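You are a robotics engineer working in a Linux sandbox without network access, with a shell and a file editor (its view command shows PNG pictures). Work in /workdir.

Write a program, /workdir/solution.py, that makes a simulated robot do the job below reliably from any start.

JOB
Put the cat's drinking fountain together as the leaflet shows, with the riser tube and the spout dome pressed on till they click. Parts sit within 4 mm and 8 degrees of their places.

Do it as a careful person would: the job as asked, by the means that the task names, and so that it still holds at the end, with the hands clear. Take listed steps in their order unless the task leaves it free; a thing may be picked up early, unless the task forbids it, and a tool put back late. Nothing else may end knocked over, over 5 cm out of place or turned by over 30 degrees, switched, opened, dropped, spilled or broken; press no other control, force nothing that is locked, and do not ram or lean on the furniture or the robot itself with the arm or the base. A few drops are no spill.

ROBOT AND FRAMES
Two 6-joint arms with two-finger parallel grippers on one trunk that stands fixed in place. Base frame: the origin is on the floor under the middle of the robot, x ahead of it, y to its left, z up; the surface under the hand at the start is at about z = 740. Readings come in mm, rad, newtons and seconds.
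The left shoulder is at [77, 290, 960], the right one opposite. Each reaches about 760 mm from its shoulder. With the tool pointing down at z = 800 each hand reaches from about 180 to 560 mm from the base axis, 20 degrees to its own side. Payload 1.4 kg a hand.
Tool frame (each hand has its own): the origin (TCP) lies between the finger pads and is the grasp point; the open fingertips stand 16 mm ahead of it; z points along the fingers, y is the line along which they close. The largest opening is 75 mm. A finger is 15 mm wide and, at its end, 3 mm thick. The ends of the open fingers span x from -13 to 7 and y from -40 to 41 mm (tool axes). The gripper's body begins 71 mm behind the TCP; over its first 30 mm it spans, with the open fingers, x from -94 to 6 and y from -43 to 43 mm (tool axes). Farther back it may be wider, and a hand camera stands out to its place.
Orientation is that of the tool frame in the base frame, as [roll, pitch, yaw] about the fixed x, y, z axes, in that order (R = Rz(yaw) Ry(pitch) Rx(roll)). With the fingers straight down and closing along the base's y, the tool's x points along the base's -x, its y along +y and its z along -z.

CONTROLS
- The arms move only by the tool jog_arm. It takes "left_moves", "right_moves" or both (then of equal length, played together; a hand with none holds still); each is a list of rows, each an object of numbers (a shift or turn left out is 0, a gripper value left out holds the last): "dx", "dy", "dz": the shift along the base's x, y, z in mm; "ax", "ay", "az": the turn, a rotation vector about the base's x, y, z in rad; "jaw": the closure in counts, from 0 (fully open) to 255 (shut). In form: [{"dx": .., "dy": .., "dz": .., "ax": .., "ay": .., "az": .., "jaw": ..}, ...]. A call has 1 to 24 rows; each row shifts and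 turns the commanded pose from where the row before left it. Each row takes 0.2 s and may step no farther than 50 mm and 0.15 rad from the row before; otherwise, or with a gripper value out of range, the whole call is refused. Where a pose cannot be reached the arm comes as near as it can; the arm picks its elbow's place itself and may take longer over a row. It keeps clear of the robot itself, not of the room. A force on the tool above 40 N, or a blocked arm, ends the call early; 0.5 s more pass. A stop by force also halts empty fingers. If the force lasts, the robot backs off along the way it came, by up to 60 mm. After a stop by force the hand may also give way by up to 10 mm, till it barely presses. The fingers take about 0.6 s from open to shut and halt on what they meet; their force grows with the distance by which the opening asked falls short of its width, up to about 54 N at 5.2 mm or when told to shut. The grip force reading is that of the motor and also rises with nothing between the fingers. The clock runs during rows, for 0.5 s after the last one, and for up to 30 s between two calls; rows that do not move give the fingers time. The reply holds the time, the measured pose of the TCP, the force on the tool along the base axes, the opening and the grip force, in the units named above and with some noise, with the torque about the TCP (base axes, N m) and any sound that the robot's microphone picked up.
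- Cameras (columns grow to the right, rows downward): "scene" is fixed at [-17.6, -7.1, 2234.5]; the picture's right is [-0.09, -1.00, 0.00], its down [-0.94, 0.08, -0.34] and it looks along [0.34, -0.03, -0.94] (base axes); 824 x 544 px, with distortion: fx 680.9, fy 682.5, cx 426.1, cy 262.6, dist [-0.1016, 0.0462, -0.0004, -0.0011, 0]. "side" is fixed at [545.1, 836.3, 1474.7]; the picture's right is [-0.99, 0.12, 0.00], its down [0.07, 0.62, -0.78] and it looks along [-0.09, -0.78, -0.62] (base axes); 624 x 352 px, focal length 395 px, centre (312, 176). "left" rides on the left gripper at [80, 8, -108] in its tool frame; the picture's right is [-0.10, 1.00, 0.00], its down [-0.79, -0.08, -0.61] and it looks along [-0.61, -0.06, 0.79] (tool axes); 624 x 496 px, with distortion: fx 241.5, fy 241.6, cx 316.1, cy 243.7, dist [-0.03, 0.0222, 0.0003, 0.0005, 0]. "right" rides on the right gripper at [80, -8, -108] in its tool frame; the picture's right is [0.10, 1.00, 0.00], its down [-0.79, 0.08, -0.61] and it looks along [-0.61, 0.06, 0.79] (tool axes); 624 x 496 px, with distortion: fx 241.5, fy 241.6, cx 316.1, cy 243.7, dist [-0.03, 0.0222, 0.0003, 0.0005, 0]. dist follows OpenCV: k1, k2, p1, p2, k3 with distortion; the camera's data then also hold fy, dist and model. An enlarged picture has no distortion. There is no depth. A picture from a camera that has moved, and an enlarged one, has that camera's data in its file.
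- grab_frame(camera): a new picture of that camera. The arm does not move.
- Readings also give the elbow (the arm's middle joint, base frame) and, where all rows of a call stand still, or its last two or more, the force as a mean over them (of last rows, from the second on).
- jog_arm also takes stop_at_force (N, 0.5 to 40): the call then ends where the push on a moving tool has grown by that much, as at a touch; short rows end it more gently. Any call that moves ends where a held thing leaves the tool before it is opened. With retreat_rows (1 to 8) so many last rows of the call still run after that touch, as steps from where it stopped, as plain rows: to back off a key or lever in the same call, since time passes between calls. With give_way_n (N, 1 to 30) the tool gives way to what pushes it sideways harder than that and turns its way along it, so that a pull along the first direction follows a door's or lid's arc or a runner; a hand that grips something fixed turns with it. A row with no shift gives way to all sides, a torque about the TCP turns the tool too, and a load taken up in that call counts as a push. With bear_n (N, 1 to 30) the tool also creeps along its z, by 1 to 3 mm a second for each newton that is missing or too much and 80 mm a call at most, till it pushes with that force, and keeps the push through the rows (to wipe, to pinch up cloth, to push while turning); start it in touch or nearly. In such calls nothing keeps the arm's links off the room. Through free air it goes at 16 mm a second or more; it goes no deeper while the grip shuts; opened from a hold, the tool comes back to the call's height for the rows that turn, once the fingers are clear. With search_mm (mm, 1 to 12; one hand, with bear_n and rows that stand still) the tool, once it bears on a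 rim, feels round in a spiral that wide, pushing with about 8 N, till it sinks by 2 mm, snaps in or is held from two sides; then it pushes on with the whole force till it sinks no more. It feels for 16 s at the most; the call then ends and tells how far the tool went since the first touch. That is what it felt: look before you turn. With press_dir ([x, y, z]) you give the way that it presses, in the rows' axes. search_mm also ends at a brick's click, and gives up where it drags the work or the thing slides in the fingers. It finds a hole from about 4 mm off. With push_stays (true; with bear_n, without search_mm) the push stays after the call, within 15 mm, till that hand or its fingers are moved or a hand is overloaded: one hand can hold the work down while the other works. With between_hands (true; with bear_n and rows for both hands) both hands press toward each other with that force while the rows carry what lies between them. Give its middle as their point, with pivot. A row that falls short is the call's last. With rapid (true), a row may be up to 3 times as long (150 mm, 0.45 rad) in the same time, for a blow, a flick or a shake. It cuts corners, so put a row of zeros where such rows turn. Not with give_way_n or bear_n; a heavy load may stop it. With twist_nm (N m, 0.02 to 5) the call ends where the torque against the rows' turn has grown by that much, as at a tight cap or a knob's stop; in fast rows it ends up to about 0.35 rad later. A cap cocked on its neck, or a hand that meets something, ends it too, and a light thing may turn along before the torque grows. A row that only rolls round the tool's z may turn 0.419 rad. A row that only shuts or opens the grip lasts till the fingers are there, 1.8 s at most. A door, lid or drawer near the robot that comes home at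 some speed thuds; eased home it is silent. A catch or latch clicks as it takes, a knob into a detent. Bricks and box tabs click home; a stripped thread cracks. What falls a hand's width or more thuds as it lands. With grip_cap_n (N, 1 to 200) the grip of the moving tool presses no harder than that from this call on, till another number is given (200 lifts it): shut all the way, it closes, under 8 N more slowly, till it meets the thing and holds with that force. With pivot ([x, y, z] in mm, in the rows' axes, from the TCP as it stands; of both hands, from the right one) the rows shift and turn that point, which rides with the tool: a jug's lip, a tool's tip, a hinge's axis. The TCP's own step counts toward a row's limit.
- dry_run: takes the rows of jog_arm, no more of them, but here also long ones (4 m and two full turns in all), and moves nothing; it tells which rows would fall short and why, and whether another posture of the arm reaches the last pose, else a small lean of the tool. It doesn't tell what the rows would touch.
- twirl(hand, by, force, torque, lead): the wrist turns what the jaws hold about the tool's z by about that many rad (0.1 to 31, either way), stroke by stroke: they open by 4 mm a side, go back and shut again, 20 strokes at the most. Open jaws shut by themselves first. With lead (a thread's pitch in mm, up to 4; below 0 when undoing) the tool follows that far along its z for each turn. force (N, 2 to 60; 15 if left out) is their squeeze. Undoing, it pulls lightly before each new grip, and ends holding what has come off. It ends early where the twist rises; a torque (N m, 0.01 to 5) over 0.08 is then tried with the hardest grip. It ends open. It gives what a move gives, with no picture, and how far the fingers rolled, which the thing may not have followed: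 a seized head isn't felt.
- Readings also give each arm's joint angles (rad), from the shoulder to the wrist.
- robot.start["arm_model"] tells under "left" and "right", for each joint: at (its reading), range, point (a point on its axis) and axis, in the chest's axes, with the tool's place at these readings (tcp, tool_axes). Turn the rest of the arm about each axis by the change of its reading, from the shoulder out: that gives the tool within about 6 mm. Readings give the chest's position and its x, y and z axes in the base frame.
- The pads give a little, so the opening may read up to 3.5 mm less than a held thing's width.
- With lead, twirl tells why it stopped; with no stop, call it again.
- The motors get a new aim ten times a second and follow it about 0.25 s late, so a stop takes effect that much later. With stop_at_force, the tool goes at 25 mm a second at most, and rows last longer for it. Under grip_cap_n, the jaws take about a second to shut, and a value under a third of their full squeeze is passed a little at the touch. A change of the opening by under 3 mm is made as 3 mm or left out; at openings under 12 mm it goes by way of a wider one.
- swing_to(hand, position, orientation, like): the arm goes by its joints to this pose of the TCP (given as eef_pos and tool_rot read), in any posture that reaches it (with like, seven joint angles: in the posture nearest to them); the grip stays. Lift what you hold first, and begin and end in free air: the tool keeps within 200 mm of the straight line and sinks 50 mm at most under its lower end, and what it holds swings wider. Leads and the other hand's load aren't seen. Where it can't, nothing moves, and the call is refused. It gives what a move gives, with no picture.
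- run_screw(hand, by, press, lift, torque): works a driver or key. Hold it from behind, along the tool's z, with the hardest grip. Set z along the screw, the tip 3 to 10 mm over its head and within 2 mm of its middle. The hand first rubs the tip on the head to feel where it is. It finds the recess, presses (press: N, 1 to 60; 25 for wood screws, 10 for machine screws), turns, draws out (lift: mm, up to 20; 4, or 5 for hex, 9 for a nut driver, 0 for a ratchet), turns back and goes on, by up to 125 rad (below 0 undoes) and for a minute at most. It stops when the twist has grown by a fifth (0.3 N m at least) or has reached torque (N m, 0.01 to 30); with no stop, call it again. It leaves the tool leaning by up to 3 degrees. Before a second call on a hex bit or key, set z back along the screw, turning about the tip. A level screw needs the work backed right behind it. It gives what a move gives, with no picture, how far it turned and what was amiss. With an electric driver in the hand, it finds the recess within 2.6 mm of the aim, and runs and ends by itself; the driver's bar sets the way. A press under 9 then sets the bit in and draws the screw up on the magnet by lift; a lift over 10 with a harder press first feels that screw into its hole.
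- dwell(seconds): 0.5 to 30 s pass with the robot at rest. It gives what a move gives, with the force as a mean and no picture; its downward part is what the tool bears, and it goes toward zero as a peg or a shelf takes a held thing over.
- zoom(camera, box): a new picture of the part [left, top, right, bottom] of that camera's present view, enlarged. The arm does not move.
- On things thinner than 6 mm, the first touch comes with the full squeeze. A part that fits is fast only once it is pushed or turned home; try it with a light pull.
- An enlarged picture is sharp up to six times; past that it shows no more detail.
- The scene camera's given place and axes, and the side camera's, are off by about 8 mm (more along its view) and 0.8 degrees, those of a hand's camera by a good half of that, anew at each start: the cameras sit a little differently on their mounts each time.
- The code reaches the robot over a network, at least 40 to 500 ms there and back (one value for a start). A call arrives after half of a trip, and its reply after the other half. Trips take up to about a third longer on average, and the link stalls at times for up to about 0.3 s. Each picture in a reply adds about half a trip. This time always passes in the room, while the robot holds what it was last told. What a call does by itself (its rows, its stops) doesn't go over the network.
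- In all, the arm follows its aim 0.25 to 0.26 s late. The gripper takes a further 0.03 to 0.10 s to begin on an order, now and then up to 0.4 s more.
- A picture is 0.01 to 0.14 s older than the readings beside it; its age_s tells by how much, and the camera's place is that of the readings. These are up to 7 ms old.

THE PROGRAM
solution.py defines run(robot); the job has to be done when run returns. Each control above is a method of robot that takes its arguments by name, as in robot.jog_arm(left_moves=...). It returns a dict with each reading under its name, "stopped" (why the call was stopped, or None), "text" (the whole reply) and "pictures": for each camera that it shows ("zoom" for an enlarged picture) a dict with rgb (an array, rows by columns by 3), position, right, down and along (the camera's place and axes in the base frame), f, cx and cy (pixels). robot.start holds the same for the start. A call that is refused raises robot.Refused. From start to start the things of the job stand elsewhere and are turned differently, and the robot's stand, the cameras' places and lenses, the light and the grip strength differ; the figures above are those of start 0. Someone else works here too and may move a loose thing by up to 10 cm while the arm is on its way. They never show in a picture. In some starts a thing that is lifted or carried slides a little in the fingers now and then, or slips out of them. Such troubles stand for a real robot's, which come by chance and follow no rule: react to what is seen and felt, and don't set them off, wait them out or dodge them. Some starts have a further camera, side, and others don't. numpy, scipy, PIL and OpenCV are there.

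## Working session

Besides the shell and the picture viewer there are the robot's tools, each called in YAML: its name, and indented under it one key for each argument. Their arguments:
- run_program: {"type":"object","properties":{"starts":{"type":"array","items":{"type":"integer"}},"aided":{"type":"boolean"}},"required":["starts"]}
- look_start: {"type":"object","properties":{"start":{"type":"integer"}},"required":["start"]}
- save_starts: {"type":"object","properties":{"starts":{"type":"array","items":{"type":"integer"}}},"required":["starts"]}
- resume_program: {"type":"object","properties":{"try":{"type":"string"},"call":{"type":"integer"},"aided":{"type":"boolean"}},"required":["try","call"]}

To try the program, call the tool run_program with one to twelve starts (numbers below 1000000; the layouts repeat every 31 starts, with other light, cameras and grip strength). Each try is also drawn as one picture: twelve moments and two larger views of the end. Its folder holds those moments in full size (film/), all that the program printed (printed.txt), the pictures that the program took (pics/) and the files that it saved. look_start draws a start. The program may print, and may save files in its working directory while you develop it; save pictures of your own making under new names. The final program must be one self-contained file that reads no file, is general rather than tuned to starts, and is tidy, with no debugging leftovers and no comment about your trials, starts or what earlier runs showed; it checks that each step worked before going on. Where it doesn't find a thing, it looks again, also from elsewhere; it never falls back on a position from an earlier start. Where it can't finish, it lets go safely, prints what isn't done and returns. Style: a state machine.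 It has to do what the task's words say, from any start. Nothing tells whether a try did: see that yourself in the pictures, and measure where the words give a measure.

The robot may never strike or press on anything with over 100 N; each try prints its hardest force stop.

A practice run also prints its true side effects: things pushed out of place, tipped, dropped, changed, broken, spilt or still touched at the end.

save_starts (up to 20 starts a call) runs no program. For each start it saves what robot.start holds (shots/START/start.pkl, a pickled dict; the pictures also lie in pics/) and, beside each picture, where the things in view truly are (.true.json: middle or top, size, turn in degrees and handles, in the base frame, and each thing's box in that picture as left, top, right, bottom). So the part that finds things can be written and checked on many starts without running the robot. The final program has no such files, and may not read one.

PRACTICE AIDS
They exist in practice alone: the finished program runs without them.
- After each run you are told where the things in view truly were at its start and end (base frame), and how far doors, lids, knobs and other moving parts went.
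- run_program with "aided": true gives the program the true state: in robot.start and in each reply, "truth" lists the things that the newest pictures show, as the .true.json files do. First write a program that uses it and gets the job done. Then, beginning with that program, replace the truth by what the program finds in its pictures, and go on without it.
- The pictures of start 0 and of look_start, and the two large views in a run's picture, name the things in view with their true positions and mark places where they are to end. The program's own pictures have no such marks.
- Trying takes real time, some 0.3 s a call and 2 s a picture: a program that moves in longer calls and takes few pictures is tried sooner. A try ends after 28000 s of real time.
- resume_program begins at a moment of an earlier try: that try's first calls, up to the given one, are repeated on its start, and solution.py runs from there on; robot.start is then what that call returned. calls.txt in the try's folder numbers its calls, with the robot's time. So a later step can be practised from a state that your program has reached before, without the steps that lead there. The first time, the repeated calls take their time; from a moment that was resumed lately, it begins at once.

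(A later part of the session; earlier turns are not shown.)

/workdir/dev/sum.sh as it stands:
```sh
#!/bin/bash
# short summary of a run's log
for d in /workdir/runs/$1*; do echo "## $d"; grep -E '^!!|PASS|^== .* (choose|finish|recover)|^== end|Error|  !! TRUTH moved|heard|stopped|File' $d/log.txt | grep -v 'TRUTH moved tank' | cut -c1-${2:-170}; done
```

```bash
cd /workdir; cat dev/p9_job.py
```

```text
# ---------------------------------------------------------------- the job

WEIGHTS = {'tank': 2.4, 'deck': 0.7, 'plate': 0.7, 'pump': 0.6}
# Where the left hand waits (x, y, z, yaw), and where it goes if its arm hides something from there.
PARKS = ((235, 385, 1020, 0.5), (235, 135, 1020, -0.6))
# Points, with the distances from which the hands look at them, that together show the whole table.
RASTER = [((800, y, 900), 500) for y in (150, -100)]
RASTER += [((x, y, TABLE), 330) for x in (350, 600) for y in (-130, 130, 400, -400)]
MOST_TRIES = 14
MOST_SETBACKS = 30


class Setback(Exception):
    """Something went otherwise than planned."""


class Job:
    """The state machine. Each state is a method that returns the name of the next state."""

    def __init__(self, robot):
        self.robot, self.world = robot, World(robot)
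        self.arms, self.fitted, self.tries = self.world.arms, self.world.fitted, collections.Counter()
        self.sought, self.fresh, self.tank_is_set = [*COLOURS, 'leaflet'], [], False
        self.arm, self.name = self.arms['left'], 'tank'
        self.goal = self.leg = self.place = self.aimed = self.opening = None

    def run(self, state='prepare'):
        while state:
            try:
                state = getattr(self, state)()
            except (Setback, self.robot.Refused) as setback:
                print(f'{self.name}: {setback}')
                state = 'recover' if self.may_try('setbacks', MOST_SETBACKS) else 'finish'

    def may_try(self, what, most):
        self.tries[what] += 1
        return self.tries[what] <= most

    # ------------------------------------------------------------ moves

    def guard(self, stopped):
        if stopped:
            raise Setback(stopped)

    def travel(self, arm, target, **options):
        """Takes a hand, with what it holds, round all things to a pose."""
        if not arm.aim_is_sure:
            arm.renew_aim()
        held = self.world.contents(arm.side)
        points = [hand_points(max(arm.opening, options.get('jaw', 0)))]
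        points += [apply(self.world.local[name], bulk(SHAPES[name])) for name in held]
        path = Room(self.world, held).way(arm, target, np.concatenate(points))
        if path is None:
            raise Setback('no clear way')
        for name in held:
            self.world.loosen(name, spread(1, 1.2))
        self.guard(arm.follow(path, **options))

    def park(self, arms, place=PARKS[0]):
        for arm in arms:
            read = shift(place[0], arm.sign * place[1], place[2]) @ pointing(arm.sign * place[3])
            pose = arm.true_pose(inverse(arm.root, read))
            if norm(arm.miss(pose)[:3]) > 40:
                self.travel(arm, pose)

    def work_with(self, arm):
        """Makes this the working arm, and gets the other one out of its way."""
        self.park(other for other in self.arms.values() if other is not arm)
        self.arm = arm

    def look_out(self, point, distance):
        """Brings a hand's camera to where it sees a point. Says whether it could."""
        arm, pose = lookout(self.world, np.array(point), distance)
        if arm:
            self.work_with(arm)
            self.travel(arm, pose, jaw=WIDEST)
        return arm is not None

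    def rise(self, height):
        """Lifts the working hand straight up, as far as it reaches."""
        arm = self.arm
        targets = [shift(0, 0, height * k) @ arm.pose for k in (1, 0.8, 0.6, 0.4, 0.2)]
        self.guard(arm.move(next((pose for pose in targets if joint_room(arm.joints(pose)) > 0), targets[-1])))

    def touch_down(self, tool):
        """Goes to a pose, lowers the held part from there till it stands, and lets it go."""
        for depth in range(0, 300, 9):
            target = shift(0, 0, -depth) @ tool
            self.guard(self.arm.move(target, 6, free=False))
            if depth and self.arm.miss(target)[2] < -4.5:
                break
        self.let_go()

    def let_go(self):
        self.arm.load = (0.0, np.zeros(3))
        self.arm.relax()
        self.arm.send([], jaw=min(max(self.arm.width, self.arm.opening) + OPEN_TO_LEAVE, WIDEST), rest=2)
        self.world.shapes[self.name] = SHAPES[self.name]

    def has_room(self, tool, opening):
        """Whether the working hand reaches that pose and touches nothing there but the part."""
        clearance = Room(self.world, [self.name]).clearance(apply(tool, hand_points(opening)))
        return clearance >= 0 and joint_room(self.arm.joints(tool)) > 0.02

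    # ------------------------------------------------------------ the part at hand

    @property
    def is_held(self):
        return self.name in self.world.things() and self.world.parent[self.name] in SIDES

    def tool_for(self, pose, above=0.0):
        return shift(0, 0, above) @ pose @ inv(self.world.local[self.name])

    def seat(self):
        """Where the part belongs in the tank."""
        return self.world.pose('tank') @ self.place

    def guided_seat(self):
        """The seat, shifted to where the nozzle or the riser that guides the part truly stands."""
        world, seat = self.world, self.seat()
        if self.name == 'riser':
            axis = (apply(world.pose('pump'), (0, 8, 40)) + apply(world.pose('cover'), (0, 21.25, 40))) / 2
        elif self.name in (*RIMS, 'dome'):
            axis = apply(world.pose('riser'), (0, 0, 85))
        else:
            return seat
        return shift(*(axis - apply(seat, guide(self.name)))[:2]) @ seat

    def height(self):
        """How high the part's highest lower corner stands above its place."""
        corners = apply(self.world.pose(self.name), underside(SHAPES[self.name].corners, 999))
        return apply(inv(self.seat()), corners)[:, 2].max()

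    def is_seated(self):
        pose = inv(self.seat()) @ self.world.pose(self.name)
        spin = wrap(yaw_of(pose), 2 * np.pi / SYMMETRY[self.name])
        return norm(pose[:2, 3]) < 3 and self.height() < 3.5 and max(abs(spin), lean_of(pose)) < rad(5)

    def rest_in_seat(self):
        seat = self.seat() @ turn('z', yaw_of(inv(self.seat()) @ self.world.pose(self.name)))
        self.world.settle(self.name, seat, spread((1, 1, 0.4), (0.5, 0.5, 2)))

    def has_passed(self, seat, height, wriggle=0.0):
        """Whether the part is past an edge at that height over its seat, if need be after a wriggle so wide."""
        self.look_at_work()
        passed = self.height() < height - min(3.5, 0.45 * height)
        if passed or not wriggle:
            return passed
        self.guard(self.arm.wriggle(self.tool_for(seat(), height - 9), wriggle, rad(2.5)))
        return self.has_passed(seat, height)

    def pass_level(self, seat, height, wriggle=0.0):
        """Lowers the part, level, past an edge at that height over its seat. Says whether it passed."""
        for _ in range(2):
            self.guard(self.arm.move(self.tool_for(seat(), height + 7), 7, free=False))
            self.look_at_work()
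        self.guard(self.arm.trace([self.tool_for(seat(), height + above) for above in (2, -12)], 4))
        return self.has_passed(seat, height, wriggle)

    def slanted_tool(self, *slant):
        spin = inv(PLACES[self.name]) @ self.place
        return self.tool_for(self.guided_seat() @ inv(spin) @ slanted(self.name, *slant) @ spin)

    def slants(self):
        """The corners, each with a share of the slant, that leave the hand most room."""
        room, points = Room(self.world, enclosed(self.name)), hand_points(self.arm.opening)
        found = []
        for corner, share in itertools.product(ENTRIES[self.name].corners, (1, 0.6, 0.3)):
            tools = np.array([self.slanted_tool(corner, share, aside, -4) for aside in (1, -0.3)])
            cramped = (max(4 - room.clearance(carried(tools, points)).min(), 0) / 3) ** 2
            strained = np.maximum(1 - joint_room(self.arm.joints(tools)).min() / 0.06, 0) * 3
            found.append((cramped + strained + 1.5 * (1 - share), corner, share))
        found.sort(key=lambda item: item[0])
        return [(corner, share) for cost, corner, share in found[:3] if cost < found[0][0] + 0.55]

    # ------------------------------------------------------------ looks

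    def is_gone(self, name, fit, framed):
        """Whether a fit shows that a thing is no longer where it was."""
        if name == self.name:
            return name not in self.fitted and fit.share > 0.35 and fit.match < (0.22 if self.is_held else 0.3)
        if name == 'tank' and name in framed:
            return fit.share > 0.12 and fit.match < (0.46 if fit.share > 0.25 else 0.37)
        return name not in self.fitted and fit.share > 0.6 and fit.match < 0.2 and self.may_try(('alarm', name), 2)

    def look(self, margin=5.0, others=(), framed=()):
        """Looks at the part, and at others as far as they show, with the working hand's camera.
        Says whether the part was seen well."""
        world = self.world
        if self.is_held:
            world.loosen(self.name, spread(0.2, 0.3))
        fits = world.look(self.arm.side, [*others, self.name], [self.name, *framed], margin)
        gone = [name for name, fit in fits.items() if self.is_gone(name, fit, framed)]
        for name in gone:
            if world.parent[name] not in SIDES:
                world.forget(name)
        if gone:
            raise Setback('not where expected: ' + ', '.join(gone))
        return fits[self.name].is_good

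    def look_at_work(self, margin=3):
        self.world.loosen('tank', spread((1, 1, 0), (0, 0, 0.6)))
        return self.look(margin, ['tank', *(name for name in self.fitted if name != self.name)], ['tank'])

    def look_around(self):
        return self.look(90, [name for name in self.world.things() if name not in ('leaflet', self.name)])

    def missing(self):
        return [name for name in self.sought if name not in self.world.local]

    def vantages(self):
        """Brings the arms into one posture after another, and names the camera to search with."""
        lost = [self.world.last_seen[name] for name in self.missing() if name in self.world.last_seen]
        for pose in lost:
            if self.is_held or self.look_out((*pose[:2, 3], TABLE + 20), 300):
                yield self.arm.side
        for place in PARKS:
            self.park(self.arms.values(), place)
            yield 'scene'
        for point, distance in RASTER:
            if not self.is_held and self.look_out(point, distance):
                yield self.arm.side

    # ------------------------------------------------------------ states: finding and planning

    def prepare(self):
        """Finds how each hand's camera sits."""
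        for side, arm in self.arms.items():
            for opening in (WIDEST, 30):
                arm.send([], jaw=opening, rest=3)
                self.world.calibrate(side)
        return 'survey'

    def survey(self):
        """Seeks the things whose places are unknown, from one vantage after another."""
        for source in self.vantages() if self.missing() else ():
            search = Search(self.world, source)
            self.fresh += [name for name in self.missing() if search.find(name)]
            if not self.missing():
                break
        self.sought = [name for name in self.sought if name in self.world.local or name not in FIXTURES]
        return 'inspect'

    def inspect(self):
        """Has a hand's camera make sure of the newly found things, the largest first."""
        world = self.world
        self.fresh = largest_first(set(self.fresh) & set(world.things()) - {'leaflet', *self.fitted})
        if self.is_held or not self.fresh:
            world.mark_table()
            return 'choose'
        first = self.fresh.pop(0)
        middle = world.corners([first]).mean(0)
        if self.look_out(middle, 290):
            for name in [first] + [name for name in self.fresh if norm(world.pose(name)[:3, 3] - middle) < 200]:
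                fit = world.look(self.arm.side, [name], [name], 10)[name]
                if name != first and fit.share > 0.7 and fit.is_good:
                    self.fresh.remove(name)
                if name == first and fit.share > 0.5 and fit.match < 0.3 and self.may_try(('refuted', name), 3):
                    (world.forget if self.tries[name] else world.refute)(name)
                    return 'survey'
        return 'inspect'

    def choose(self):
        """Picks the next part, or first the tank if the parts go in better with it standing elsewhere."""
        left, known = [name for name in PLACES if name not in self.fitted], self.world.things()
        if not left:
            return 'finish'
        if 'tank' not in known or left[0] not in known:
            return 'finish' if not self.may_try('search', 3) else 'put_away' if self.is_held else 'survey'
        if not self.is_held:
            self.goal = None if self.tank_is_set else best_tank_pose(self.world, [n for n in left if n in known])
            self.tank_is_set = self.goal is None
            self.name = left[0] if self.tank_is_set else 'tank'
        return 'plan'

    def plan(self):
        """Finds the next leg of the part's route."""
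        world, name = self.world, self.name
        goal = self.goal if name == 'tank' else world.pose('tank') @ PLACES[name]
        routes = (Planner(world, name, thorough=thorough).route(goal) for thorough in (False, True))
        leg = next(filter(None, routes), None) if self.may_try(name, MOST_TRIES) else None
        if leg is None:
            print(f'{name}: no route')
            self.tank_is_set = name == 'tank' or 'plate' in self.fitted
            return 'finish' if not self.may_try('routes', 3) else 'put_away' if self.is_held else 'choose'
        self.leg = leg
        self.place = inv(world.pose('tank')) @ (leg.target if leg.final else goal)
        self.work_with(self.arms[leg.side])
        return 'carry' if self.is_held else 'approach'

    # ------------------------------------------------------------ states: moving a part

    def approach(self):
        """Brings the open hand over the part, and sees whether all stands as planned."""
        world, arm, name, leg = self.world, self.arm, self.name, self.leg
        opening = min(leg.width + OPEN_TO_TAKE, WIDEST)
        self.aimed = world.pose(name) @ leg.take
        above = world.corners([name])[:, 2].max() + TIP - self.aimed[2, 3]
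        self.travel(arm, shift(0, 0, above + 35) @ self.aimed, jaw=opening)
        if self.look_around() and name not in ('tank', *ROUND_PARTS) and self.is_seated():
            return 'accept'
        tool = world.pose(name) @ leg.take
        if norm(between(self.aimed, tool) / (1, 1, 1, 0.01, 0.01, 0.01)) > 35 or not self.has_room(tool, opening):
            return 'plan'
        self.guard(arm.move(shift(0, 0, above + 8) @ tool, 8))
        return 'take'

    def take(self):
        world, arm, name, leg = self.world, self.arm, self.name, self.leg
        if not self.look() and np.trace(world.relative(name, arm.side)[1][:3, :3]) > 4.5 ** 2:
            raise Setback('hidden from the hand')
        self.guard(arm.reach(world.pose(name) @ leg.take, 8))
        if arm.miss(world.pose(name) @ leg.take)[2] < -4:
            raise Setback('the fingers met something')
        self.look()
        arm.width = leg.width
        self.guard(arm.relax(jaw=0, rest=5))
        if name in SQUASH and abs(arm.opening / leg.width - SQUASH[name]) < 0.22:
            squeeze = (arm.opening + 0.7) / leg.width - 1
            world.shapes[name] = SHAPES[name].squashed(1 + np.abs(leg.grip[:3, 1]) * squeeze)
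        elif name in SQUASH or abs(arm.opening - leg.width + 1) > 4.5 or arm.opening < 1:
            raise Setback('the grip is wrong')
        local = inv(arm.pose) @ world.pose(name) @ leg.take @ inv(leg.grip)
        world.put(name, arm.side, shift(0, inv(leg.grip)[1, 3] - local[1, 3]) @ local, spread((1.5, 1, 1), 1.5))
        arm.load = WEIGHTS.get(name, 0.0), apply(world.local[name], SHAPES[name].corners.mean(0))
        self.opening, self.aimed, arm.snapped = arm.opening, None, False
        self.rise(35)
        self.look()
        return 'carry'

    def carry(self):
        if self.name == 'tank' or not self.leg.final:
            self.travel(self.arm, self.tool_for(self.leg.target, 25))
            return 'set_down'
        self.aimed = self.tool_for(self.seat())
        self.travel(self.arm, self.tool_for(self.guided_seat(), hover(self.name)))
        self.look_at_work(20)
        if not self.has_room(self.tool_for(self.seat(), 4), self.arm.opening):
            raise Setback('no room for the hand')
        return 'line_up' if self.name in PAST_PUMP else 'fit'

    def set_down(self):
        world, name = self.world, self.name
        self.look_around()
        self.touch_down(self.tool_for(self.leg.target))
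        world.hand_over(name, None, spread((1.5, 1.5, 2), 2))
        world.settle(name, self.leg.target, spread((999, 999, 0.3), (0.2, 0.2, 999)))
        self.tank_is_set |= self.leg.final
        self.rise(50)
        self.look_around()
        return 'choose' if self.leg.final else 'plan'

    # ------------------------------------------------------------ states: fitting a part

    def line_up(self):
        """Takes foam or cover down past the pump's top."""
        def seat():
            return shift(*self.world.pose('tank')[:3, 1] * PAST_PUMP[self.name]) @ self.seat()

        if any(self.pass_level(seat, PUMP_TOP) for _ in range(3)):
            return 'fit'
        raise Setback('does not pass the pump')

    def fit(self):
        """Brings the part into its opening."""
        arm, entry = self.arm, ENTRIES[self.name]
        arm.snapped = False
        for corner, share in itertools.islice(itertools.cycle(self.slants()), 6):
            self.guard(arm.move(self.slanted_tool(corner, share, 1, 7), 8))
            self.look_at_work()
            self.guard(arm.reach(self.slanted_tool(corner, share, 1, 4), 5, self.world.local[self.name][:3, 3]))
            stops = [(share, 1, -4.5), (share, -1.2, -5.5), (0.3 * share, -1.3, -9), (0, 0, -13)]
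            self.guard(arm.trace([self.slanted_tool(corner, *stop) for stop in stops], 3.5))
            if self.has_passed(self.guided_seat, entry.height, 4.5):
                return 'press' if self.name in ROUND_PARTS else 'thread' if self.name in RIMS else 'settle'
            self.guard(arm.move(self.tool_for(self.guided_seat(), entry.height + 10), 8, free=False))
            self.world.loosen(self.name, spread(0.7, 2))
        raise Setback('does not go in')

    def thread(self):
        """Slides a tray down the riser and past the tank's rim."""
        if any(self.pass_level(self.seat, RIMS[self.name], wriggle) for wriggle in (2.5, 3.5, 2.5, 4.5)):
            return 'settle'
        raise Setback('does not pass the rim')

    def settle(self):
        self.guard(self.arm.move(self.tool_for(self.seat(), -6), 5, free=False))
        return 'release'

    def press(self):
        """Presses riser or dome on till it clicks. A part that has caught on a rim is stirred off it."""
        arm = self.arm
        for _ in range(2):
            if self.height() > 4.5:
                self.guard(arm.wriggle(self.tool_for(self.guided_seat(), -5), 4, 0))
            if not arm.snapped:
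                self.guard(arm.press(self.world.local[self.name][:3, 3]))
            if arm.snapped:
                return 'release'
            self.look_at_work()
        raise Setback('no click')

    def release(self):
        world, name = self.world, self.name
        is_home = name in ROUND_PARTS or self.is_seated()
        self.let_go()
        world.hand_over(name, 'tank', free_doubt(name, world.local[name], 1.2, 1.5))
        self.aimed = None
        if is_home:
            self.rest_in_seat()
        if is_home and name in (*ROUND_PARTS, *RIMS):
            self.fitted.append(name)
        self.rise(max(TABLE + 135 - self.arm.pose[2, 3], 40))
        return 'check'

    def check(self):
        """Sees whether the part sits in its place; if not, it is taken again."""
        self.look_at_work()
        if self.name in self.fitted or self.is_seated():
            return 'accept'
        print(f'{self.name}: not seen in its place')
        return 'plan'

    def accept(self):
        world, name = self.world, self.name
        if world.parent[name] != 'tank':
            world.hand_over(name, 'tank', spread(0.1, 0.1))
        self.rest_in_seat()
        world.votes.pop(name, None)
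        world.votes.pop('tank', None)
        if name not in self.fitted:
            self.fitted.append(name)
        return 'choose'

    # ------------------------------------------------------------ states: setbacks and the end

    def recover(self):
        """Gets the hand into free air, and finds out whether it still holds the part."""
        world, arm, name = self.world, self.arm, self.name
        if self.is_held and name in ROUND_PARTS and arm.snapped and 'tank' in world.local:
            return 'release'
        if self.aimed is not None:
            world.failures.append((arm.side, self.aimed))
            self.aimed = None
        if self.is_held:
            arm.send([], rest=4)
            if arm.opening < 0.5 * self.opening:
                world.forget(name)
        if not self.is_held:
            if arm.is_shut and arm.width:
                self.let_go()
            self.fresh.append(name)
            self.rise(max(TABLE + 160 - arm.pose[2, 3], 10))
            return 'survey'
        self.rise(max(TABLE + (35 if name == 'tank' else 135) - world.corners([name])[:, 2].min(), 5))
        world.loosen(name, spread(5, 8))
        return 'survey' if world.look(arm.side, [name], [name])[name].is_good else 'put_away'

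    def put_away(self):
        """Sets the held part down on a free spot of the table, to seek it there anew."""
        spot = Planner(self.world, self.name, thorough=True).nearest_spot()
        if spot is not None:
            with contextlib.suppress(Setback):
                self.travel(self.arm, self.tool_for(spot, 45))
        self.touch_down(self.arm.pose)
        self.world.forget(self.name)
        self.rise(120)
        return 'survey'

    def finish(self):
        """Leaves the hands empty and clear, and tells what is not done."""
        if self.is_held:
            with contextlib.suppress(Setback, self.robot.Refused):
                self.put_away()
        for arm in self.arms.values():
            with contextlib.suppress(Setback, self.robot.Refused):
                self.park([arm])
        left = [name for name in PLACES if name not in self.fitted]
        print('Not fitted: ' + ', '.join(left) if left else 'The fountain is put together.')
        return None
```

```bash
cd /workdir; cat dev/h.py dev/dbg2.py dev/dbg3.py; cat /tmp/patch.py; cat dev/ov.py dev/ck.py; dev/sum.sh 029_start15 200 | head -60
```

```text
exec(open('/workdir/dev/dbg.py').read().replace('__file__',"'/workdir/dev/dbg.py'"))
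def rpose(r,h):
    T=shift(*r[h+'_eef_pos']);T[:3,:3]=Rotation.from_euler('xyz',r[h+'_tool_rot']).as_matrix();return T
"""Dev harness: logging of looks with overlays."""
import time
LOG=open('log.txt','w') if os.path.exists('../../dev') else sys.stdout
def log(*a):
    print(*a,file=LOG);LOG.flush()
def fmt(v): return np.array2string(np.r_[v[:3],deg(v[3:])],precision=1,floatmode='fixed',separator=' ')
TRUTH={}
class Spy:
    def __init__(s,robot): s._r=robot;s.start=robot.start;s.Refused=robot.Refused;s.n=0;s.take(robot.start);s.t=0
    def take(s,r):
        for t in r.get('truth') or []:
            k=SHORT.get(t['name'],t['name']);o=TRUTH.get(k)
            if o and o['foot_top_z'][0]<750 and t['foot_top_z'][0]<750 and (norm(np.subtract(o['centre'],t['centre']))>4 or abs(o['yaw']-t['yaw'])>4): log('  !! TRUTH moved',k,o['centre'],o['yaw'],'->',t['centre'],t['yaw'],'#%d'%s.n)
            TRUTH[k]=t
        s.t=r.get('time',0) or getattr(s,'t',0)
    def __getattr__(s,k):
        f=getattr(s._r,k)
        def g(**kw):
            s.n+=1;r=f(**kw);s.take(r)
            if k=='jog_arm':
                tx=r['text'];extra=[l for l in tx.split('\n') if not re.match(r'^(time|left_|right_|chest)',l)]
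                o={a:b for a,b in kw.items() if not a.endswith('moves')}
                h='left' if 'left_moves' in kw else 'right'
                extra=[l for l in extra if 'joints allow' not in l]
                if o or extra or r['stopped'] or re.search('heard',tx) or ('jaw' in kw[h+'_moves'][0] and kw[h+'_moves'][0]['jaw']==255): log('  #%d'%s.n,h,o,'F',r[h+'_wrist_force'],'op',r[h+'_opening'],r[h+'_finger_force'],'|',' '.join(extra)[:400])
            return r
        return g
import re
_measure=World.measure
def measure(self,name,source,view):
    view.pose=self.pose(source+' camera');prior=self.pose(name);sd=np.sqrt(np.diag(self.relative(name,source+' camera')[1]))
    scr=self.screen(name,self.corners([name]),view);t0=time.time();cam=view.pose
    fit=_measure(self,name,source,view)
    n=getattr(self.robot,'n',0)
    if fit.share>0.1: log('  #%d see %s %s m=%.2f sh=%.2f d=%s sd=%s %.1fs'%(n,source,name,fit.match,fit.share,fmt(between(prior,fit.pose)),fmt(sd),time.time()-t0))
    view.pose=cam
    view.dbg=overlay(view,[(self.shapes[name],fit.pose)],scr,getattr(view,'dbg',None))
    os.makedirs('ov',exist_ok=True);Image.fromarray(view.dbg).save('ov/%03d.jpg'%n,quality=88)
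    pickle.dump((name,source,cam,prior,self.relative(name,source+' camera')[1],sd,scr.astype(np.float32),fit.pose,view.focal,view.centre),open('ov/%03d_%s.pkl'%(n,name),'wb'))
    return fit
World.measure=measure
"""Dev harness: state log, checkpoints, truth-based survey."""
def cmp_truth(w,name):
    t=TRUTH.get(name)
    if t is None or name not in w.local: return ''
    T=w.pose(name);return 'true c=%s yaw=%s tilt=%s z=%s | est %s yaw %.1f lean %.1f'%(t['centre'],t['yaw'],t.get('tilt'),t['foot_top_z'],T[:3,3].round(1),deg(yaw_of(T)),deg(lean_of(T)))
def truth_survey(self):
    w=self.world
    if self.missing() and w.last_seen:
        self.park(self.arms.values());w.robot.grab_frame(camera='scene')
    for k in self.missing():
        t=TRUTH.get(k)
        if t is None: continue
        if t.get('tilt',0)>8 and k!='leaflet': return 'finish'
        w.put(k,None,tpose(t),spread((3,3,.3),(.2,.2,.01 if k in('riser','dome') else 2)))
    return 'inspect'
def wrap_state(name):
    f=getattr(Job,name)
    def g(self):
        r=self.world.robot;self.world.robot=None
        for a in self.arms.values(): a.robot=None
        keep={s:a.reply for s,a in self.arms.items()}
        for a in self.arms.values(): a.reply={k:v for k,v in a.reply.items() if k!='pictures'}
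        os.makedirs('ck',exist_ok=True)
        def plain(o): return {k:(tuple(v) if k=='leg' and v is not None else v) for k,v in o.__dict__.items() if k not in('world','arms','arm','robot','shapes')}
        pickle.dump((name,r.n,plain(self),plain(self.world),{s:plain(a) for s,a in self.arms.items()},self.arm and self.arm.side,dict(TRUTH)),open('ck/%04d_%s.pkl'%(r.n,name),'wb'))
        self.world.robot=r
        for a in self.arms.values(): a.robot=r
        log('== #%d t=%.0f real=%.0f %s %s'%(r.n,r.t,time.time()-T0,name,self.name), cmp_truth(self.world,self.name) if name in('carry','choose','press','release','take','recover','accept') else '')
        if name=='choose' and getattr(self,'_was','')=='inspect':
            for k in self.world.things(): log('  KNOW',k,cmp_truth(self.world,k) or self.world.pose(k)[:3,3],self.world.votes.get(k,''))
        self._was=name
        if STOP and STOP(self,name): return None
        try: return f(self)
        except (Setback,r.Refused) as e: log('!! setback',e);raise
    setattr(Job,name,g)
def wrap_arm(name):
    f=getattr(Arm,name)
    def g(self,target,*a,**k):
        pt=(0,0,0)
        b=self.miss(target,pt) if name in('lower','move') else None
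        n0=self.robot.n;r=f(self,target,*a,**k)
        log('  #%d %s %s'%(self.robot.n,name,self.side[0]),'' if b is None else '%s -> %s'%(fmt(b),fmt(self.miss(target,pt))),'F',self.force,'calls',self.robot.n-n0,r or '')
        return r
    setattr(Arm,name,g)
for _n in('move','trace','press','wriggle'): wrap_arm(_n)
_hp=Job.has_passed
def has_passed(self,seat,h,wr=0):
    h0=self.height();r=_hp(self,seat,h,wr);t=TRUTH.get(self.name)
    log('  PASS',self.name,h,'w%s'%wr,r,'height %.1f -> %.1f'%(h0,self.height()),fmt(between(self.seat(),self.world.pose(self.name))),t and (t['foot_top_z'],t['tilt']));return r
Job.has_passed=has_passed
_sl=Job.slants
def slants(self):
    r=_sl(self);log('  slants',[(c.round(1).tolist(),k) for c,k in r]);return r
Job.slants=slants
T0=time.time();STOP=None
STATES=[n for n in ('prepare','survey','approach','choose','plan','take','carry','set_down','fit','press','release','check','recover','find','finish','inspect','thread','settle','line_up','accept','put_away')]
def start_job(robot,ck=None,aided=False,stop=None,drops=None):
    if drops: plan_drops(robot,*drops)
    global STOP;STOP=stop
    if aided: Job.survey=truth_survey
    for n in STATES:
        if hasattr(Job,n): wrap_state(n)
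    spy=Spy(robot)
    if ck is None:
        pickle.dump(robot.start,open('start.pkl','wb'))
        job=Job(spy);state='prepare'
    else:
        spy.start=pickle.load(open(os.path.dirname(ck)+'/../start.pkl','rb'));pickle.dump(spy.start,open('start.pkl','wb'))
        job=Job(spy);state,spy.n,j,w,arms,side,tr=pickle.load(open(ck,'rb'));TRUTH.update(tr)
        job.__dict__.update(j);job.world.__dict__.update(w)
        job.fitted=job.world.fitted
        if job.leg: job.leg=Leg(*job.leg)
        for s in arms: job.arms[s].__dict__.update(arms[s])
        job.arm=job.arms.get(side)
    try: job.run(state)
    except Exception:
        import traceback;log(traceback.format_exc());print(traceback.format_exc()[-600:])
    log('== end #%d t=%.0f real=%.0f'%(spy.n,spy.t,time.time()-T0),job.fitted)
    print('end',spy.n,'calls',job.fitted)

_command=Arm.command
JL=open('joints.txt','w') if os.path.exists('../../dev') else sys.stdout
def command(self,path,**k):
    q0=self.q.copy();r=_command(self,path,**k);f=lambda v:np.array2string(v*1000,precision=0,floatmode='fixed',separator=' ').replace('.','')
    print('#%d'%self.robot.n,self.side[0],sys._getframe(1).f_code.co_name,len(path),'lead',f(path[-1]-q0),'moved',f(self.q-q0),'lag',f(path[-1]-self.q),'sag',f(self.sag),'F',self.force,'op',self.opening,file=JL);JL.flush()
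    return r
Arm.command=command

_identify=Search.identify
def identify(self,name,view,spot):
    t0=time.time();r=_identify(self,name,view,spot);n=getattr(self.world.robot,'n',0)
    log('  #%d IDENT %s %s spot %s worth %.2f'%(n,self.source,name,spot.round(0),r.worth),'' if r.pose is None else '%s yaw %.0f lean %.0f'%(r.pose[:3,3].round(0),deg(yaw_of(r.pose)),deg(lean_of(r.pose))),'%.1fs'%(time.time()-t0))
    os.makedirs('ov',exist_ok=True)
    Image.fromarray(view.rgb if r.pose is None else overlay(view,[(self.world.whole(name),r.pose)])).save('ov/id%03d_%s.jpeg'%(n,name),quality=85)
    return r
Search.identify=identify
_vote=World.vote
def vote(self,name,fits):
    log('  VOTE',name,np.array([f.match for f in fits]),'sh %.2f'%fits[0].share);return _vote(self,name,fits)
World.vote=vote

# ---- practice: let parts go on purpose, to try the recovery
DROPS={};ARMED=[]
def plan_drops(robot,names,count,seed):
    rng=np.random.default_rng(int(abs(sum(robot.start['left_eef_pos'])+sum(robot.start['right_eef_pos']))*10)+seed)
    for k in rng.permutation(names)[:count]: DROPS[str(k)]=('carry' if rng.random()<.85 or k=='tank' else 'fit',rng.uniform(.25,1))
    log('DROPS',DROPS)
_follow=Arm.follow
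def follow(self,path,**k):
    if not ARMED: return _follow(self,path,**k)
    name,f=ARMED.pop();n=max(1,int(len(path)*f));r=_follow(self,path[:n],**k)
    self.send([],jaw=max(self.width,self.opening)+6,rest=3);self.send([],jaw=0,rest=1)
    log('!! DROPPED',name,'%.2f'%f,'tool',self.pose[:3,3].round(0));print('(practice drop of %s)'%name)
    return r or 'the held thing left the tool'
Arm.follow=follow
def armed(state):
    f=getattr(Job,state)
    def g(self):
        if DROPS.get(self.name,('',))[0]==state: ARMED.append((self.name,DROPS.pop(self.name)[1]))
        return f(self)
    setattr(Job,state,g)
armed('carry');armed('fit')
def sub(f,a,b,n=1):
    p='/workdir/dev/'+f;s=open(p).read()
    assert s.count(a)>=1,(f,a[:60],'missing')
    assert s.count(a)==n,(f,a[:60],s.count(a))
    open(p,'w').write(s.replace(a,b))
import sys,glob
from PIL import Image,ImageDraw
items=[]
for a in sys.argv[1:]:
    if '_' in a and not a.endswith('g'): run=glob.glob('/workdir/runs/%s'%a)[0];continue
    if a.isdigit():
        fs=sorted(glob.glob(run+'/ov/*.jpg'),key=lambda f:abs(int(f.split('/')[-1][:-4])-int(a)));items.append(fs[0])
    else: items.append(glob.glob(run+'/'+a)[0])
cols=min(3,len(items)) if len(items)!=4 else 2;rows=(len(items)+cols-1)//cols
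w,h=(624,496) if cols<3 else (480,382)
W=Image.new('RGB',(cols*w,rows*h))
for k,f in enumerate(items):
    im=Image.open(f);im.thumbnail((w,h));ImageDraw.Draw(im).text((4,4),'/'.join(f.split('/')[3::2]),fill=(255,255,0));W.paste(im,((k%cols)*w,(k//cols)*h))
W.save('/tmp/m.png')
exec(open('/workdir/dev/h.py').read())
class Fake:
    class Refused(Exception): pass
def load(pat):
    ck=sorted(glob.glob('/workdir/runs/'+pat))[0];r=Fake();r.start=pickle.load(open(os.path.dirname(ck)+'/../start.pkl','rb'))
    job=Job(r);state,n,j,w,arms,side,tr=pickle.load(open(ck,'rb'))
    job.__dict__.update(j);job.world.__dict__.update(w);job.fitted=job.world.fitted
    if job.leg: job.leg=Leg(*job.leg)
    for s in arms: job.arms[s].__dict__.update(arms[s])
    job.arm=job.arms.get(side);return job,tr
## /workdir/runs/029_start15
== #51 t=81 real=193 choose tank true c=[506.0, -109.0, 782.0] yaw=-164.0 tilt=0 z=[740.0, 825.0] | est [ 498.  -116.9  740.7] yaw -165.0 lean 0.1
!! DROPPED tank 0.32 tool [ 414. -132.  863.]
!! setback the held thing left the tool
== #64 t=110 real=263 recover tank true c=[491.0, -112.0, 782.0] yaw=-164.0 tilt=0 z=[740.0, 825.0] | est [ 497.  -113.7  785. ] yaw -165.2 lean 1.1
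== #73 t=127 real=295 choose tank true c=[491.0, -112.0, 782.0] yaw=-164.0 tilt=0 z=[740.0, 825.0] | est [ 483.2 -120.4  740.4] yaw -165.3 lean 0.3
== #90 t=158 real=365 choose tank true c=[461.0, -120.0, 782.0] yaw=-163.0 tilt=0 z=[740.0, 825.0] | est [ 452.5 -127.4  740.2] yaw -164.9 lean 0.2
!! setback the fingers met something
== #99 t=180 real=396 recover pump true c=[680.0, -61.0, 763.0] yaw=-146.0 tilt=0 z=[740.0, 786.0] | est [675.1 -72.6 739.4] yaw -147.1 lean 0.1
== #102 t=185 real=403 choose pump true c=[680.0, -61.0, 763.0] yaw=-146.0 tilt=0 z=[740.0, 786.0] | est [675.2 -72.5 739.4] yaw -147.1 lean 0.1
!! setback the fingers met something
== #109 t=202 real=426 recover pump true c=[680.0, -61.0, 763.0] yaw=-146.0 tilt=0 z=[740.0, 786.0] | est [675.6 -72.2 739.3] yaw -147.1 lean 0.1
== #112 t=207 real=435 choose pump true c=[680.0, -61.0, 763.0] yaw=-146.0 tilt=0 z=[740.0, 786.0] | est [677.7 -72.1 739.4] yaw -146.8 lean 0.1
!! setback the fingers met something
== #119 t=224 real=458 recover pump true c=[680.0, -61.0, 763.0] yaw=-146.0 tilt=0 z=[740.0, 786.0] | est [676.4 -71.5 738.9] yaw -146.9 lean 0.1
== #122 t=230 real=464 choose pump true c=[680.0, -61.0, 763.0] yaw=-146.0 tilt=0 z=[740.0, 786.0] | est [676.4 -71.6 738.9] yaw -146.9 lean 0.2
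!! setback the fingers met something
== #129 t=246 real=485 recover pump true c=[680.0, -61.0, 763.0] yaw=-146.0 tilt=0 z=[740.0, 786.0] | est [676.3 -71.5 738.9] yaw -146.9 lean 0.2
== #132 t=252 real=493 choose pump true c=[680.0, -61.0, 763.0] yaw=-146.0 tilt=0 z=[740.0, 786.0] | est [676.3 -71.5 738.9] yaw -146.9 lean 0.2
!! setback the fingers met something
== #139 t=268 real=518 recover pump true c=[680.0, -61.0, 763.0] yaw=-146.0 tilt=0 z=[740.0, 786.0] | est [676.2 -71.6 738.8] yaw -147.0 lean 0.2
== #142 t=274 real=524 choose pump true c=[680.0, -61.0, 763.0] yaw=-146.0 tilt=0 z=[740.0, 786.0] | est [676.2 -71.6 738.9] yaw -147.0 lean 0.2
!! setback the fingers met something
== #149 t=289 real=545 recover pump true c=[680.0, -61.0, 763.0] yaw=-146.0 tilt=0 z=[740.0, 786.0] | est [676.3 -71.6 738.8] yaw -147.0 lean 0.2
== #152 t=295 real=552 choose pump true c=[680.0, -61.0, 763.0] yaw=-146.0 tilt=0 z=[740.0, 786.0] | est [676.3 -71.6 738.8] yaw -147.0 lean 0.2
!! setback the fingers met something
== #159 t=311 real=571 recover pump true c=[680.0, -61.0, 763.0] yaw=-146.0 tilt=0 z=[740.0, 786.0] | est [676.2 -71.6 738.8] yaw -147.0 lean 0.2
== #162 t=316 real=578 choose pump true c=[680.0, -61.0, 763.0] yaw=-146.0 tilt=0 z=[740.0, 786.0] | est [676.2 -71.7 738.8] yaw -147.0 lean 0.2
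!! setback the fingers met something
== #169 t=332 real=595 recover pump true c=[680.0, -61.0, 763.0] yaw=-146.0 tilt=0 z=[740.0, 786.0] | est [676.2 -71.7 738.8] yaw -147.0 lean 0.2
== #172 t=337 real=601 choose pump true c=[680.0, -61.0, 763.0] yaw=-146.0 tilt=0 z=[740.0, 786.0] | est [676.2 -71.7 738.8] yaw -147.0 lean 0.2
!! setback the fingers met something
== #179 t=353 real=618 recover pump true c=[680.0, -61.0, 763.0] yaw=-146.0 tilt=0 z=[740.0, 786.0] | est [676.2 -71.7 738.8] yaw -147.0 lean 0.2
== #182 t=359 real=625 choose pump true c=[680.0, -61.0, 763.0] yaw=-146.0 tilt=0 z=[740.0, 786.0] | est [676.2 -71.7 738.8] yaw -147.0 lean 0.2
!! setback the fingers met something
== #189 t=375 real=650 recover pump true c=[680.0, -61.0, 763.0] yaw=-146.0 tilt=0 z=[740.0, 786.0] | est [676.2 -71.8 738.8] yaw -147.0 lean 0.2
== #192 t=380 real=658 choose pump true c=[680.0, -61.0, 763.0] yaw=-146.0 tilt=0 z=[740.0, 786.0] | est [676.2 -71.8 738.8] yaw -147.0 lean 0.2
!! setback the fingers met something
== #199 t=397 real=681 recover pump true c=[680.0, -61.0, 763.0] yaw=-146.0 tilt=0 z=[740.0, 786.0] | est [676.2 -71.8 738.7] yaw -147.0 lean 0.2
== #202 t=402 real=689 choose pump true c=[680.0, -61.0, 763.0] yaw=-146.0 tilt=0 z=[740.0, 786.0] | est [676.2 -71.8 738.7] yaw -147.0 lean 0.2
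!! setback the fingers met something
== #209 t=419 real=712 recover pump true c=[680.0, -61.0, 763.0] yaw=-146.0 tilt=0 z=[740.0, 786.0] | est [676.2 -71.8 738.7] yaw -147.0 lean 0.2
== #212 t=425 real=722 choose pump true c=[680.0, -61.0, 763.0] yaw=-146.0 tilt=0 z=[740.0, 786.0] | est [676.1 -71.8 738.7] yaw -147.0 lean 0.2
!! setback the fingers met something
== #219 t=441 real=747 recover pump true c=[680.0, -61.0, 763.0] yaw=-146.0 tilt=0 z=[740.0, 786.0] | est [676.1 -71.8 738.7] yaw -147.0 lean 0.2
== #222 t=447 real=756 choose pump true c=[680.0, -61.0, 763.0] yaw=-146.0 tilt=0 z=[740.0, 786.0] | est [676.1 -71.8 738.7] yaw -147.0 lean 0.2
== #222 t=447 real=756 choose pump true c=[680.0, -61.0, 763.0] yaw=-146.0 tilt=0 z=[740.0, 786.0] | est [676.1 -71.8 738.7] yaw -147.0 lean 0.2
== #222 t=447 real=769 choose pump true c=[680.0, -61.0, 763.0] yaw=-146.0 tilt=0 z=[740.0, 786.0] | est [676.1 -71.8 738.7] yaw -147.0 lean 0.2
== #222 t=447 real=781 choose pump true c=[680.0, -61.0, 763.0] yaw=-146.0 tilt=0 z=[740.0, 786.0] | est [676.1 -71.8 738.7] yaw -147.0 lean 0.2
== #222 t=447 real=796 finish pump 
== end #223 t=474 real=813 []
```

```bash
cd /workdir; sed -n '/^== #90 /,/^== #112 /p' runs/029_start15/log.txt | cut -c1-230 | head -70; grep -E '^#(9[0-9]|10[0-9]) ' runs/029_start15/joints.txt | cut -c1-220
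```

```text
== #90 t=158 real=365 choose tank true c=[461.0, -120.0, 782.0] yaw=-163.0 tilt=0 z=[740.0, 825.0] | est [ 452.5 -127.4  740.2] yaw -164.9 lean 0.2
== #90 t=158 real=365 plan pump 
== #90 t=158 real=366 approach pump 
  #92 see right deck m=0.69 sh=0.28 d=[ 2.4  0.2  3.0  0.0 -0.4 -0.0] sd=[1.6 1.4 1.7 0.2 0.2 0.2] 1.3s
  VOTE pump [0.66 0.09 0.75 0.06] sh 1.00
  #92 see right pump m=0.75 sh=1.00 d=[   0.4    1.1   -1.1    0.6    0.4 -180.0] sd=[0.5 0.6 0.6 0.2 0.2 0.2] 1.0s
== #92 t=164 real=376 plan pump 
== #92 t=164 real=379 approach pump 
  #94 see right deck m=0.73 sh=0.23 d=[ 0.1  0.1  0.3 -0.0 -0.0  0.0] sd=[0.6 0.6 0.7 0.1 0.2 0.1] 0.1s
  VOTE pump [0.76 0.05 0.65 0.08] sh 1.00
  #94 see right pump m=0.76 sh=1.00 d=[ 0.0 -0.1 -0.3 -0.0  0.1 -0.0] sd=[0.3 0.4 0.4 0.2 0.2 0.2] 0.5s
  #95 move r [  1.6  -0.8 -25.0   0.1  -0.4  -0.1] -> [-2.2 -0.8 -9.2 -0.2  0.3  0.1] F [-2.2  0.6  6.2] calls 1 
== #95 t=171 real=386 take pump true c=[680.0, -61.0, 763.0] yaw=-146.0 tilt=0 z=[740.0, 786.0] | est [674.8 -72.9 739.4] yaw -147.1 lean 0.2
  VOTE pump [0.8  0.22 0.58 0.07] sh 1.00
  #96 see right pump m=0.80 sh=1.00 d=[ 0.9 -0.3  0.0  0.0  0.0 -0.1] sd=[0.8 1.0 1.1 0.2 0.2 0.2] 0.6s
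  !! TRUTH moved tank [461.0, -120.0, 782.0] -163.0 -> [472.0, -117.0, 801.0] -163.0 #97
  #97 move r [ -2.4  -1.3 -51.6  -0.3   0.4   0.2] -> [-19.8  -6.2 -59.3  -1.9   6.0   0.3] F [-1.5  0.4 13.2] calls 1 
  #98 move r [-19.8  -6.2 -59.3  -1.9   6.0   0.3] -> [-17.4  -5.4 -57.2  -1.8   5.5   0.3] F [-1.9 -0.8 13.7] calls 1 
  #99 move r [-17.4  -5.4 -57.2  -1.8   5.5   0.3] -> [-17.8  -5.5 -57.8  -1.8   5.6   0.3] F [-1.6 -0.5 14.7] calls 1 
!! setback the fingers met something
== #99 t=180 real=396 recover pump true c=[680.0, -61.0, 763.0] yaw=-146.0 tilt=0 z=[740.0, 786.0] | est [675.1 -72.6 739.4] yaw -147.1 lean 0.1
  !! TRUTH moved tank [471.0, -117.0, 799.0] -163.0 -> [461.0, -120.0, 782.0] -163.0 #100
  #100 move r [ 0.0  0.0 74.4  0.0  0.0  0.0] -> [ 4.0  1.7 11.8  0.5 -1.4  0.1] F [-2.2 -0.6 -1.2] calls 1 
== #100 t=183 real=398 survey pump 
== #100 t=183 real=398 inspect pump 
  #102 see right pump m=0.54 sh=1.00 d=[ 2.3 -0.1  2.3  0.0 -0.3 -0.1] sd=[1.3 1.6 1.7 0.2 0.3 0.2] 0.5s
== #102 t=185 real=403 inspect pump 
== #102 t=185 real=403 choose pump true c=[680.0, -61.0, 763.0] yaw=-146.0 tilt=0 z=[740.0, 786.0] | est [675.2 -72.5 739.4] yaw -147.1 lean 0.1
  KNOW tank true c=[461.0, -120.0, 782.0] yaw=-163.0 tilt=0 z=[740.0, 825.0] | est [ 453.7 -126.6  740.2] yaw -164.9 lean 0.1 
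  KNOW pump true c=[680.0, -61.0, 763.0] yaw=-146.0 tilt=0 z=[740.0, 786.0] | est [675.2 -72.5 739.4] yaw -147.1 lean 0.1 
  KNOW foam true c=[431.0, 28.0, 755.0] yaw=-50.0 tilt=0 z=[740.0, 770.0] | est [427.9  22.4 739.7] yaw 128.1 lean 0.4 
  KNOW cover true c=[410.0, 187.0, 760.0] yaw=-115.0 tilt=0 z=[740.0, 780.0] | est [411.  182.1 740.3] yaw -116.8 lean 0.1 
  KNOW riser true c=[381.0, -302.0, 790.0] yaw=-72.0 tilt=0 z=[748.0, 833.0] | est [ 369.7 -306.4  747.5] yaw 0.0 lean 0.1 
  KNOW deck true c=[582.0, 152.0, 752.0] yaw=174.0 tilt=0 z=[740.0, 764.0] | est [582.4 142.7 739.7] yaw 172.5 lean 0.3 
  KNOW filter true c=[454.0, 339.0, 749.0] yaw=-23.0 tilt=0 z=[740.0, 758.0] | est [458.4 333.8 740. ] yaw 156.0 lean 0.3 
  KNOW plate true c=[582.0, -426.0, 754.0] yaw=-19.0 tilt=0 z=[740.0, 767.0] | est [ 567.2 -435.3  740. ] yaw -20.0 lean 0.1 
  KNOW dome true c=[411.0, -466.0, 757.0] yaw=-58.0 tilt=0 z=[740.0, 774.0] | est [ 395.  -471.5  740.9] yaw 0.0 lean 0.2 
  KNOW stand true c=[393.0, -340.0, 753.0] yaw=-72.0 tilt=0 z=[740.0, 766.0] | est [ 380.4 -346.4  739.5] yaw 106.2 lean 0.3 
  KNOW leaflet true c=[864.0, 17.0, 873.0] yaw=-100.0 tilt=0 z=[740.0, 1005.0] | est [860.6   1.3 740. ] yaw -100.9 lean 0.2 
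== #102 t=185 real=403 plan pump 
== #102 t=185 real=405 approach pump 
  #104 see right deck m=0.71 sh=0.28 d=[ 1.3 -0.1  1.5 -0.0 -0.2  0.0] sd=[1.5 1.3 1.6 0.2 0.2 0.2] 1.1s
  #104 see right pump m=0.73 sh=1.00 d=[ 0.2  0.5 -0.3  0.0 -0.0  0.0] sd=[0.4 0.6 0.5 0.2 0.2 0.2] 0.2s
  #105 move r [ -4.0  -0.3 -33.6  -0.4   0.9  -0.1] -> [-0.6  0.9 -8.1  0.1  0.3  0.2] F [-1.3 -0.9  4.8] calls 1 
== #105 t=193 real=414 take pump true c=[680.0, -61.0, 763.0] yaw=-146.0 tilt=0 z=[740.0, 786.0] | est [675.4 -72.3 739.3] yaw -147.1 lean 0.1
  #106 see right pump m=0.81 sh=1.00 d=[-0.1  1.2 -0.5  0.0  0.1  0.1] sd=[0.8 1.0 1.1 0.2 0.2 0.2] 0.2s
  !! TRUTH moved tank [461.0, -120.0, 782.0] -163.0 -> [471.0, -117.0, 799.0] -163.0 #107
  #107 move r [ -1.5   1.7 -51.0   0.1   0.4   0.3] -> [-17.3  -3.1 -58.2  -1.5   5.4   0.4] F [-1.4 -0.5 12.2] calls 1 
  !! TRUTH moved tank [471.0, -117.0, 799.0] -163.0 -> [474.0, -116.0, 803.0] -163.0 #108
  #108 move r [-17.3  -3.1 -58.2  -1.5   5.4   0.4] -> [-21.1  -4.2 -60.0  -1.8   6.6   0.4] F [-3.2 -0.4 14. ] calls 1 
  #109 move r [-21.1  -4.2 -60.0  -1.8   6.6   0.4] -> [-20.1  -3.9 -59.6  -1.7   6.2   0.4] F [-2.9 -1.1 12.4] calls 1 
!! setback the fingers met something
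== #109 t=202 real=426 recover pump true c=[680.0, -61.0, 763.0] yaw=-146.0 tilt=0 z=[740.0, 786.0] | est [675.6 -72.2 739.3] yaw -147.1 lean 0.1
  !! TRUTH moved tank [473.0, -117.0, 802.0] -163.0 -> [461.0, -120.0, 782.0] -163.0 #110
  #110 move r [ 0.0  0.0 72.6  0.0  0.0  0.0] -> [ 4.2  1.7 12.6  0.6 -1.5  0.0] F [ 1.5  0.9 -1.5] calls 1 
== #110 t=204 real=429 survey pump 
== #110 t=204 real=429 inspect pump 
  #112 see right pump m=0.56 sh=1.00 d=[ 2.7  0.4  1.1  0.1 -0.0  0.2] sd=[1.3 1.5 1.7 0.2 0.2 0.2] 0.6s
== #112 t=207 real=435 inspect pump 
#91 r follow 14 lead [  78  518  100 -588 -202 -166] moved [  69  501   82 -580 -189 -156] lag [  9  18  18  -8 -13 -11] sag [-3 -7  0 -1  1  2] F [ 2.1 -0.6  0.1] op 56.2
#93 r follow 2 lead [-2 18 14 -1 -1 -1] moved [ 0  1 10  2  0 -0] lag [-2 16  4 -3 -1 -0] sag [-2 -6  3 -0 -0  0] F [-4.5 -1.2  0. ] op 56.2
#95 r follow 4 lead [-10  51  46 -90  -1  -1] moved [ -2  29  16 -59  -0   3] lag [ -8  23  30 -30  -0  -3] sag [-2 -6  3 -0 -0  0] F [-2.2  0.6  6.2] op 56.2
#97 r follow 9 lead [  -0   98   53 -128   -0  -12] moved [   0    8   19 -128    4   -2] lag [ -0  91  35  -1  -4 -10] sag [-2 -4 11 -8 -0  0] F [-1.5  0.4 13.2] op 56.2
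#98 r follow 10 lead [ -0  91  35  21 -14 -10] moved [ 0 -4 10  4  0  0] lag [ -0  95  25  18 -14 -10] sag [-2 -4 19 -4 -0  0] F [-1.9 -0.8 13.7] op 56.2
#99 r follow 10 lead [ -0  95  25  18 -14 -10] moved [ 0 -0 -0 -2  1  0] lag [ -0  95  25  20 -15 -11] sag [-2 -4 19 -4 -0  0] F [-1.6 -0.5 14.7] op 56.2
#100 r follow 8 lead [   0  -92 -162  239    0    0] moved [   0  -70 -134  231    2    0] lag [  0 -22 -28   8  -2  -0] sag [-2 -4 19 -4 -0  0] F [-2.2 -0.6 -1.2] op 56.2
#101 r follow 6 lead [  56 -331  356  251  205  192] moved [  46 -309  351  247  197  184] lag [ 10 -22   6   5   8   9] sag [-2 -6 12 -5 -0  0] F [ 0.9  0.  -0.8] op 75.1
#103 r follow 6 lead [ -55  359 -268 -307 -213 -196] moved [ -49  341 -270 -296 -207 -191] lag [ -7  18   2 -11  -6  -5] sag [-2 -8 10 -7 -1  1] F [-2.8 -1.5  0.2] op 55.9
#105 r follow 6 lead [ 10  53  63 -85  14   2] moved [  2  21  54 -64   9   1] lag [  8  32   9 -21   5   0] sag [-1 -8 15 -8  0  2] F [-1.3 -0.9  4.8] op 55.9
#107 r follow 8 lead [   2  106   37 -122  -15   -0] moved [   0    7   14 -112    2   -0] lag [  2  99  23 -10 -17   0] sag [ -1  -1  15 -12   0   2] F [-1.4 -0.5 12.2] op 55.9
#108 r follow 10 lead [  2  99  23  14 -17   0] moved [  0   3   2 -25   1   0] lag [  2  96  21  39 -18   0] sag [ -1  -1  20 -11   0   2] F [-3.2 -0.4 14. ] op 55.9
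#109 r follow 10 lead [  2  96 -13  39 -18   0] moved [  0   0 -19  12   0   0] lag [  2  96   6  27 -18   0] sag [-1 -1 20 -3  0  2] F [-2.9 -1.1 12.4] op 55.9
```

```bash
cd /workdir; python dev/ov.py 029_start15 93 96 100 106
```

```text
(no output)
```

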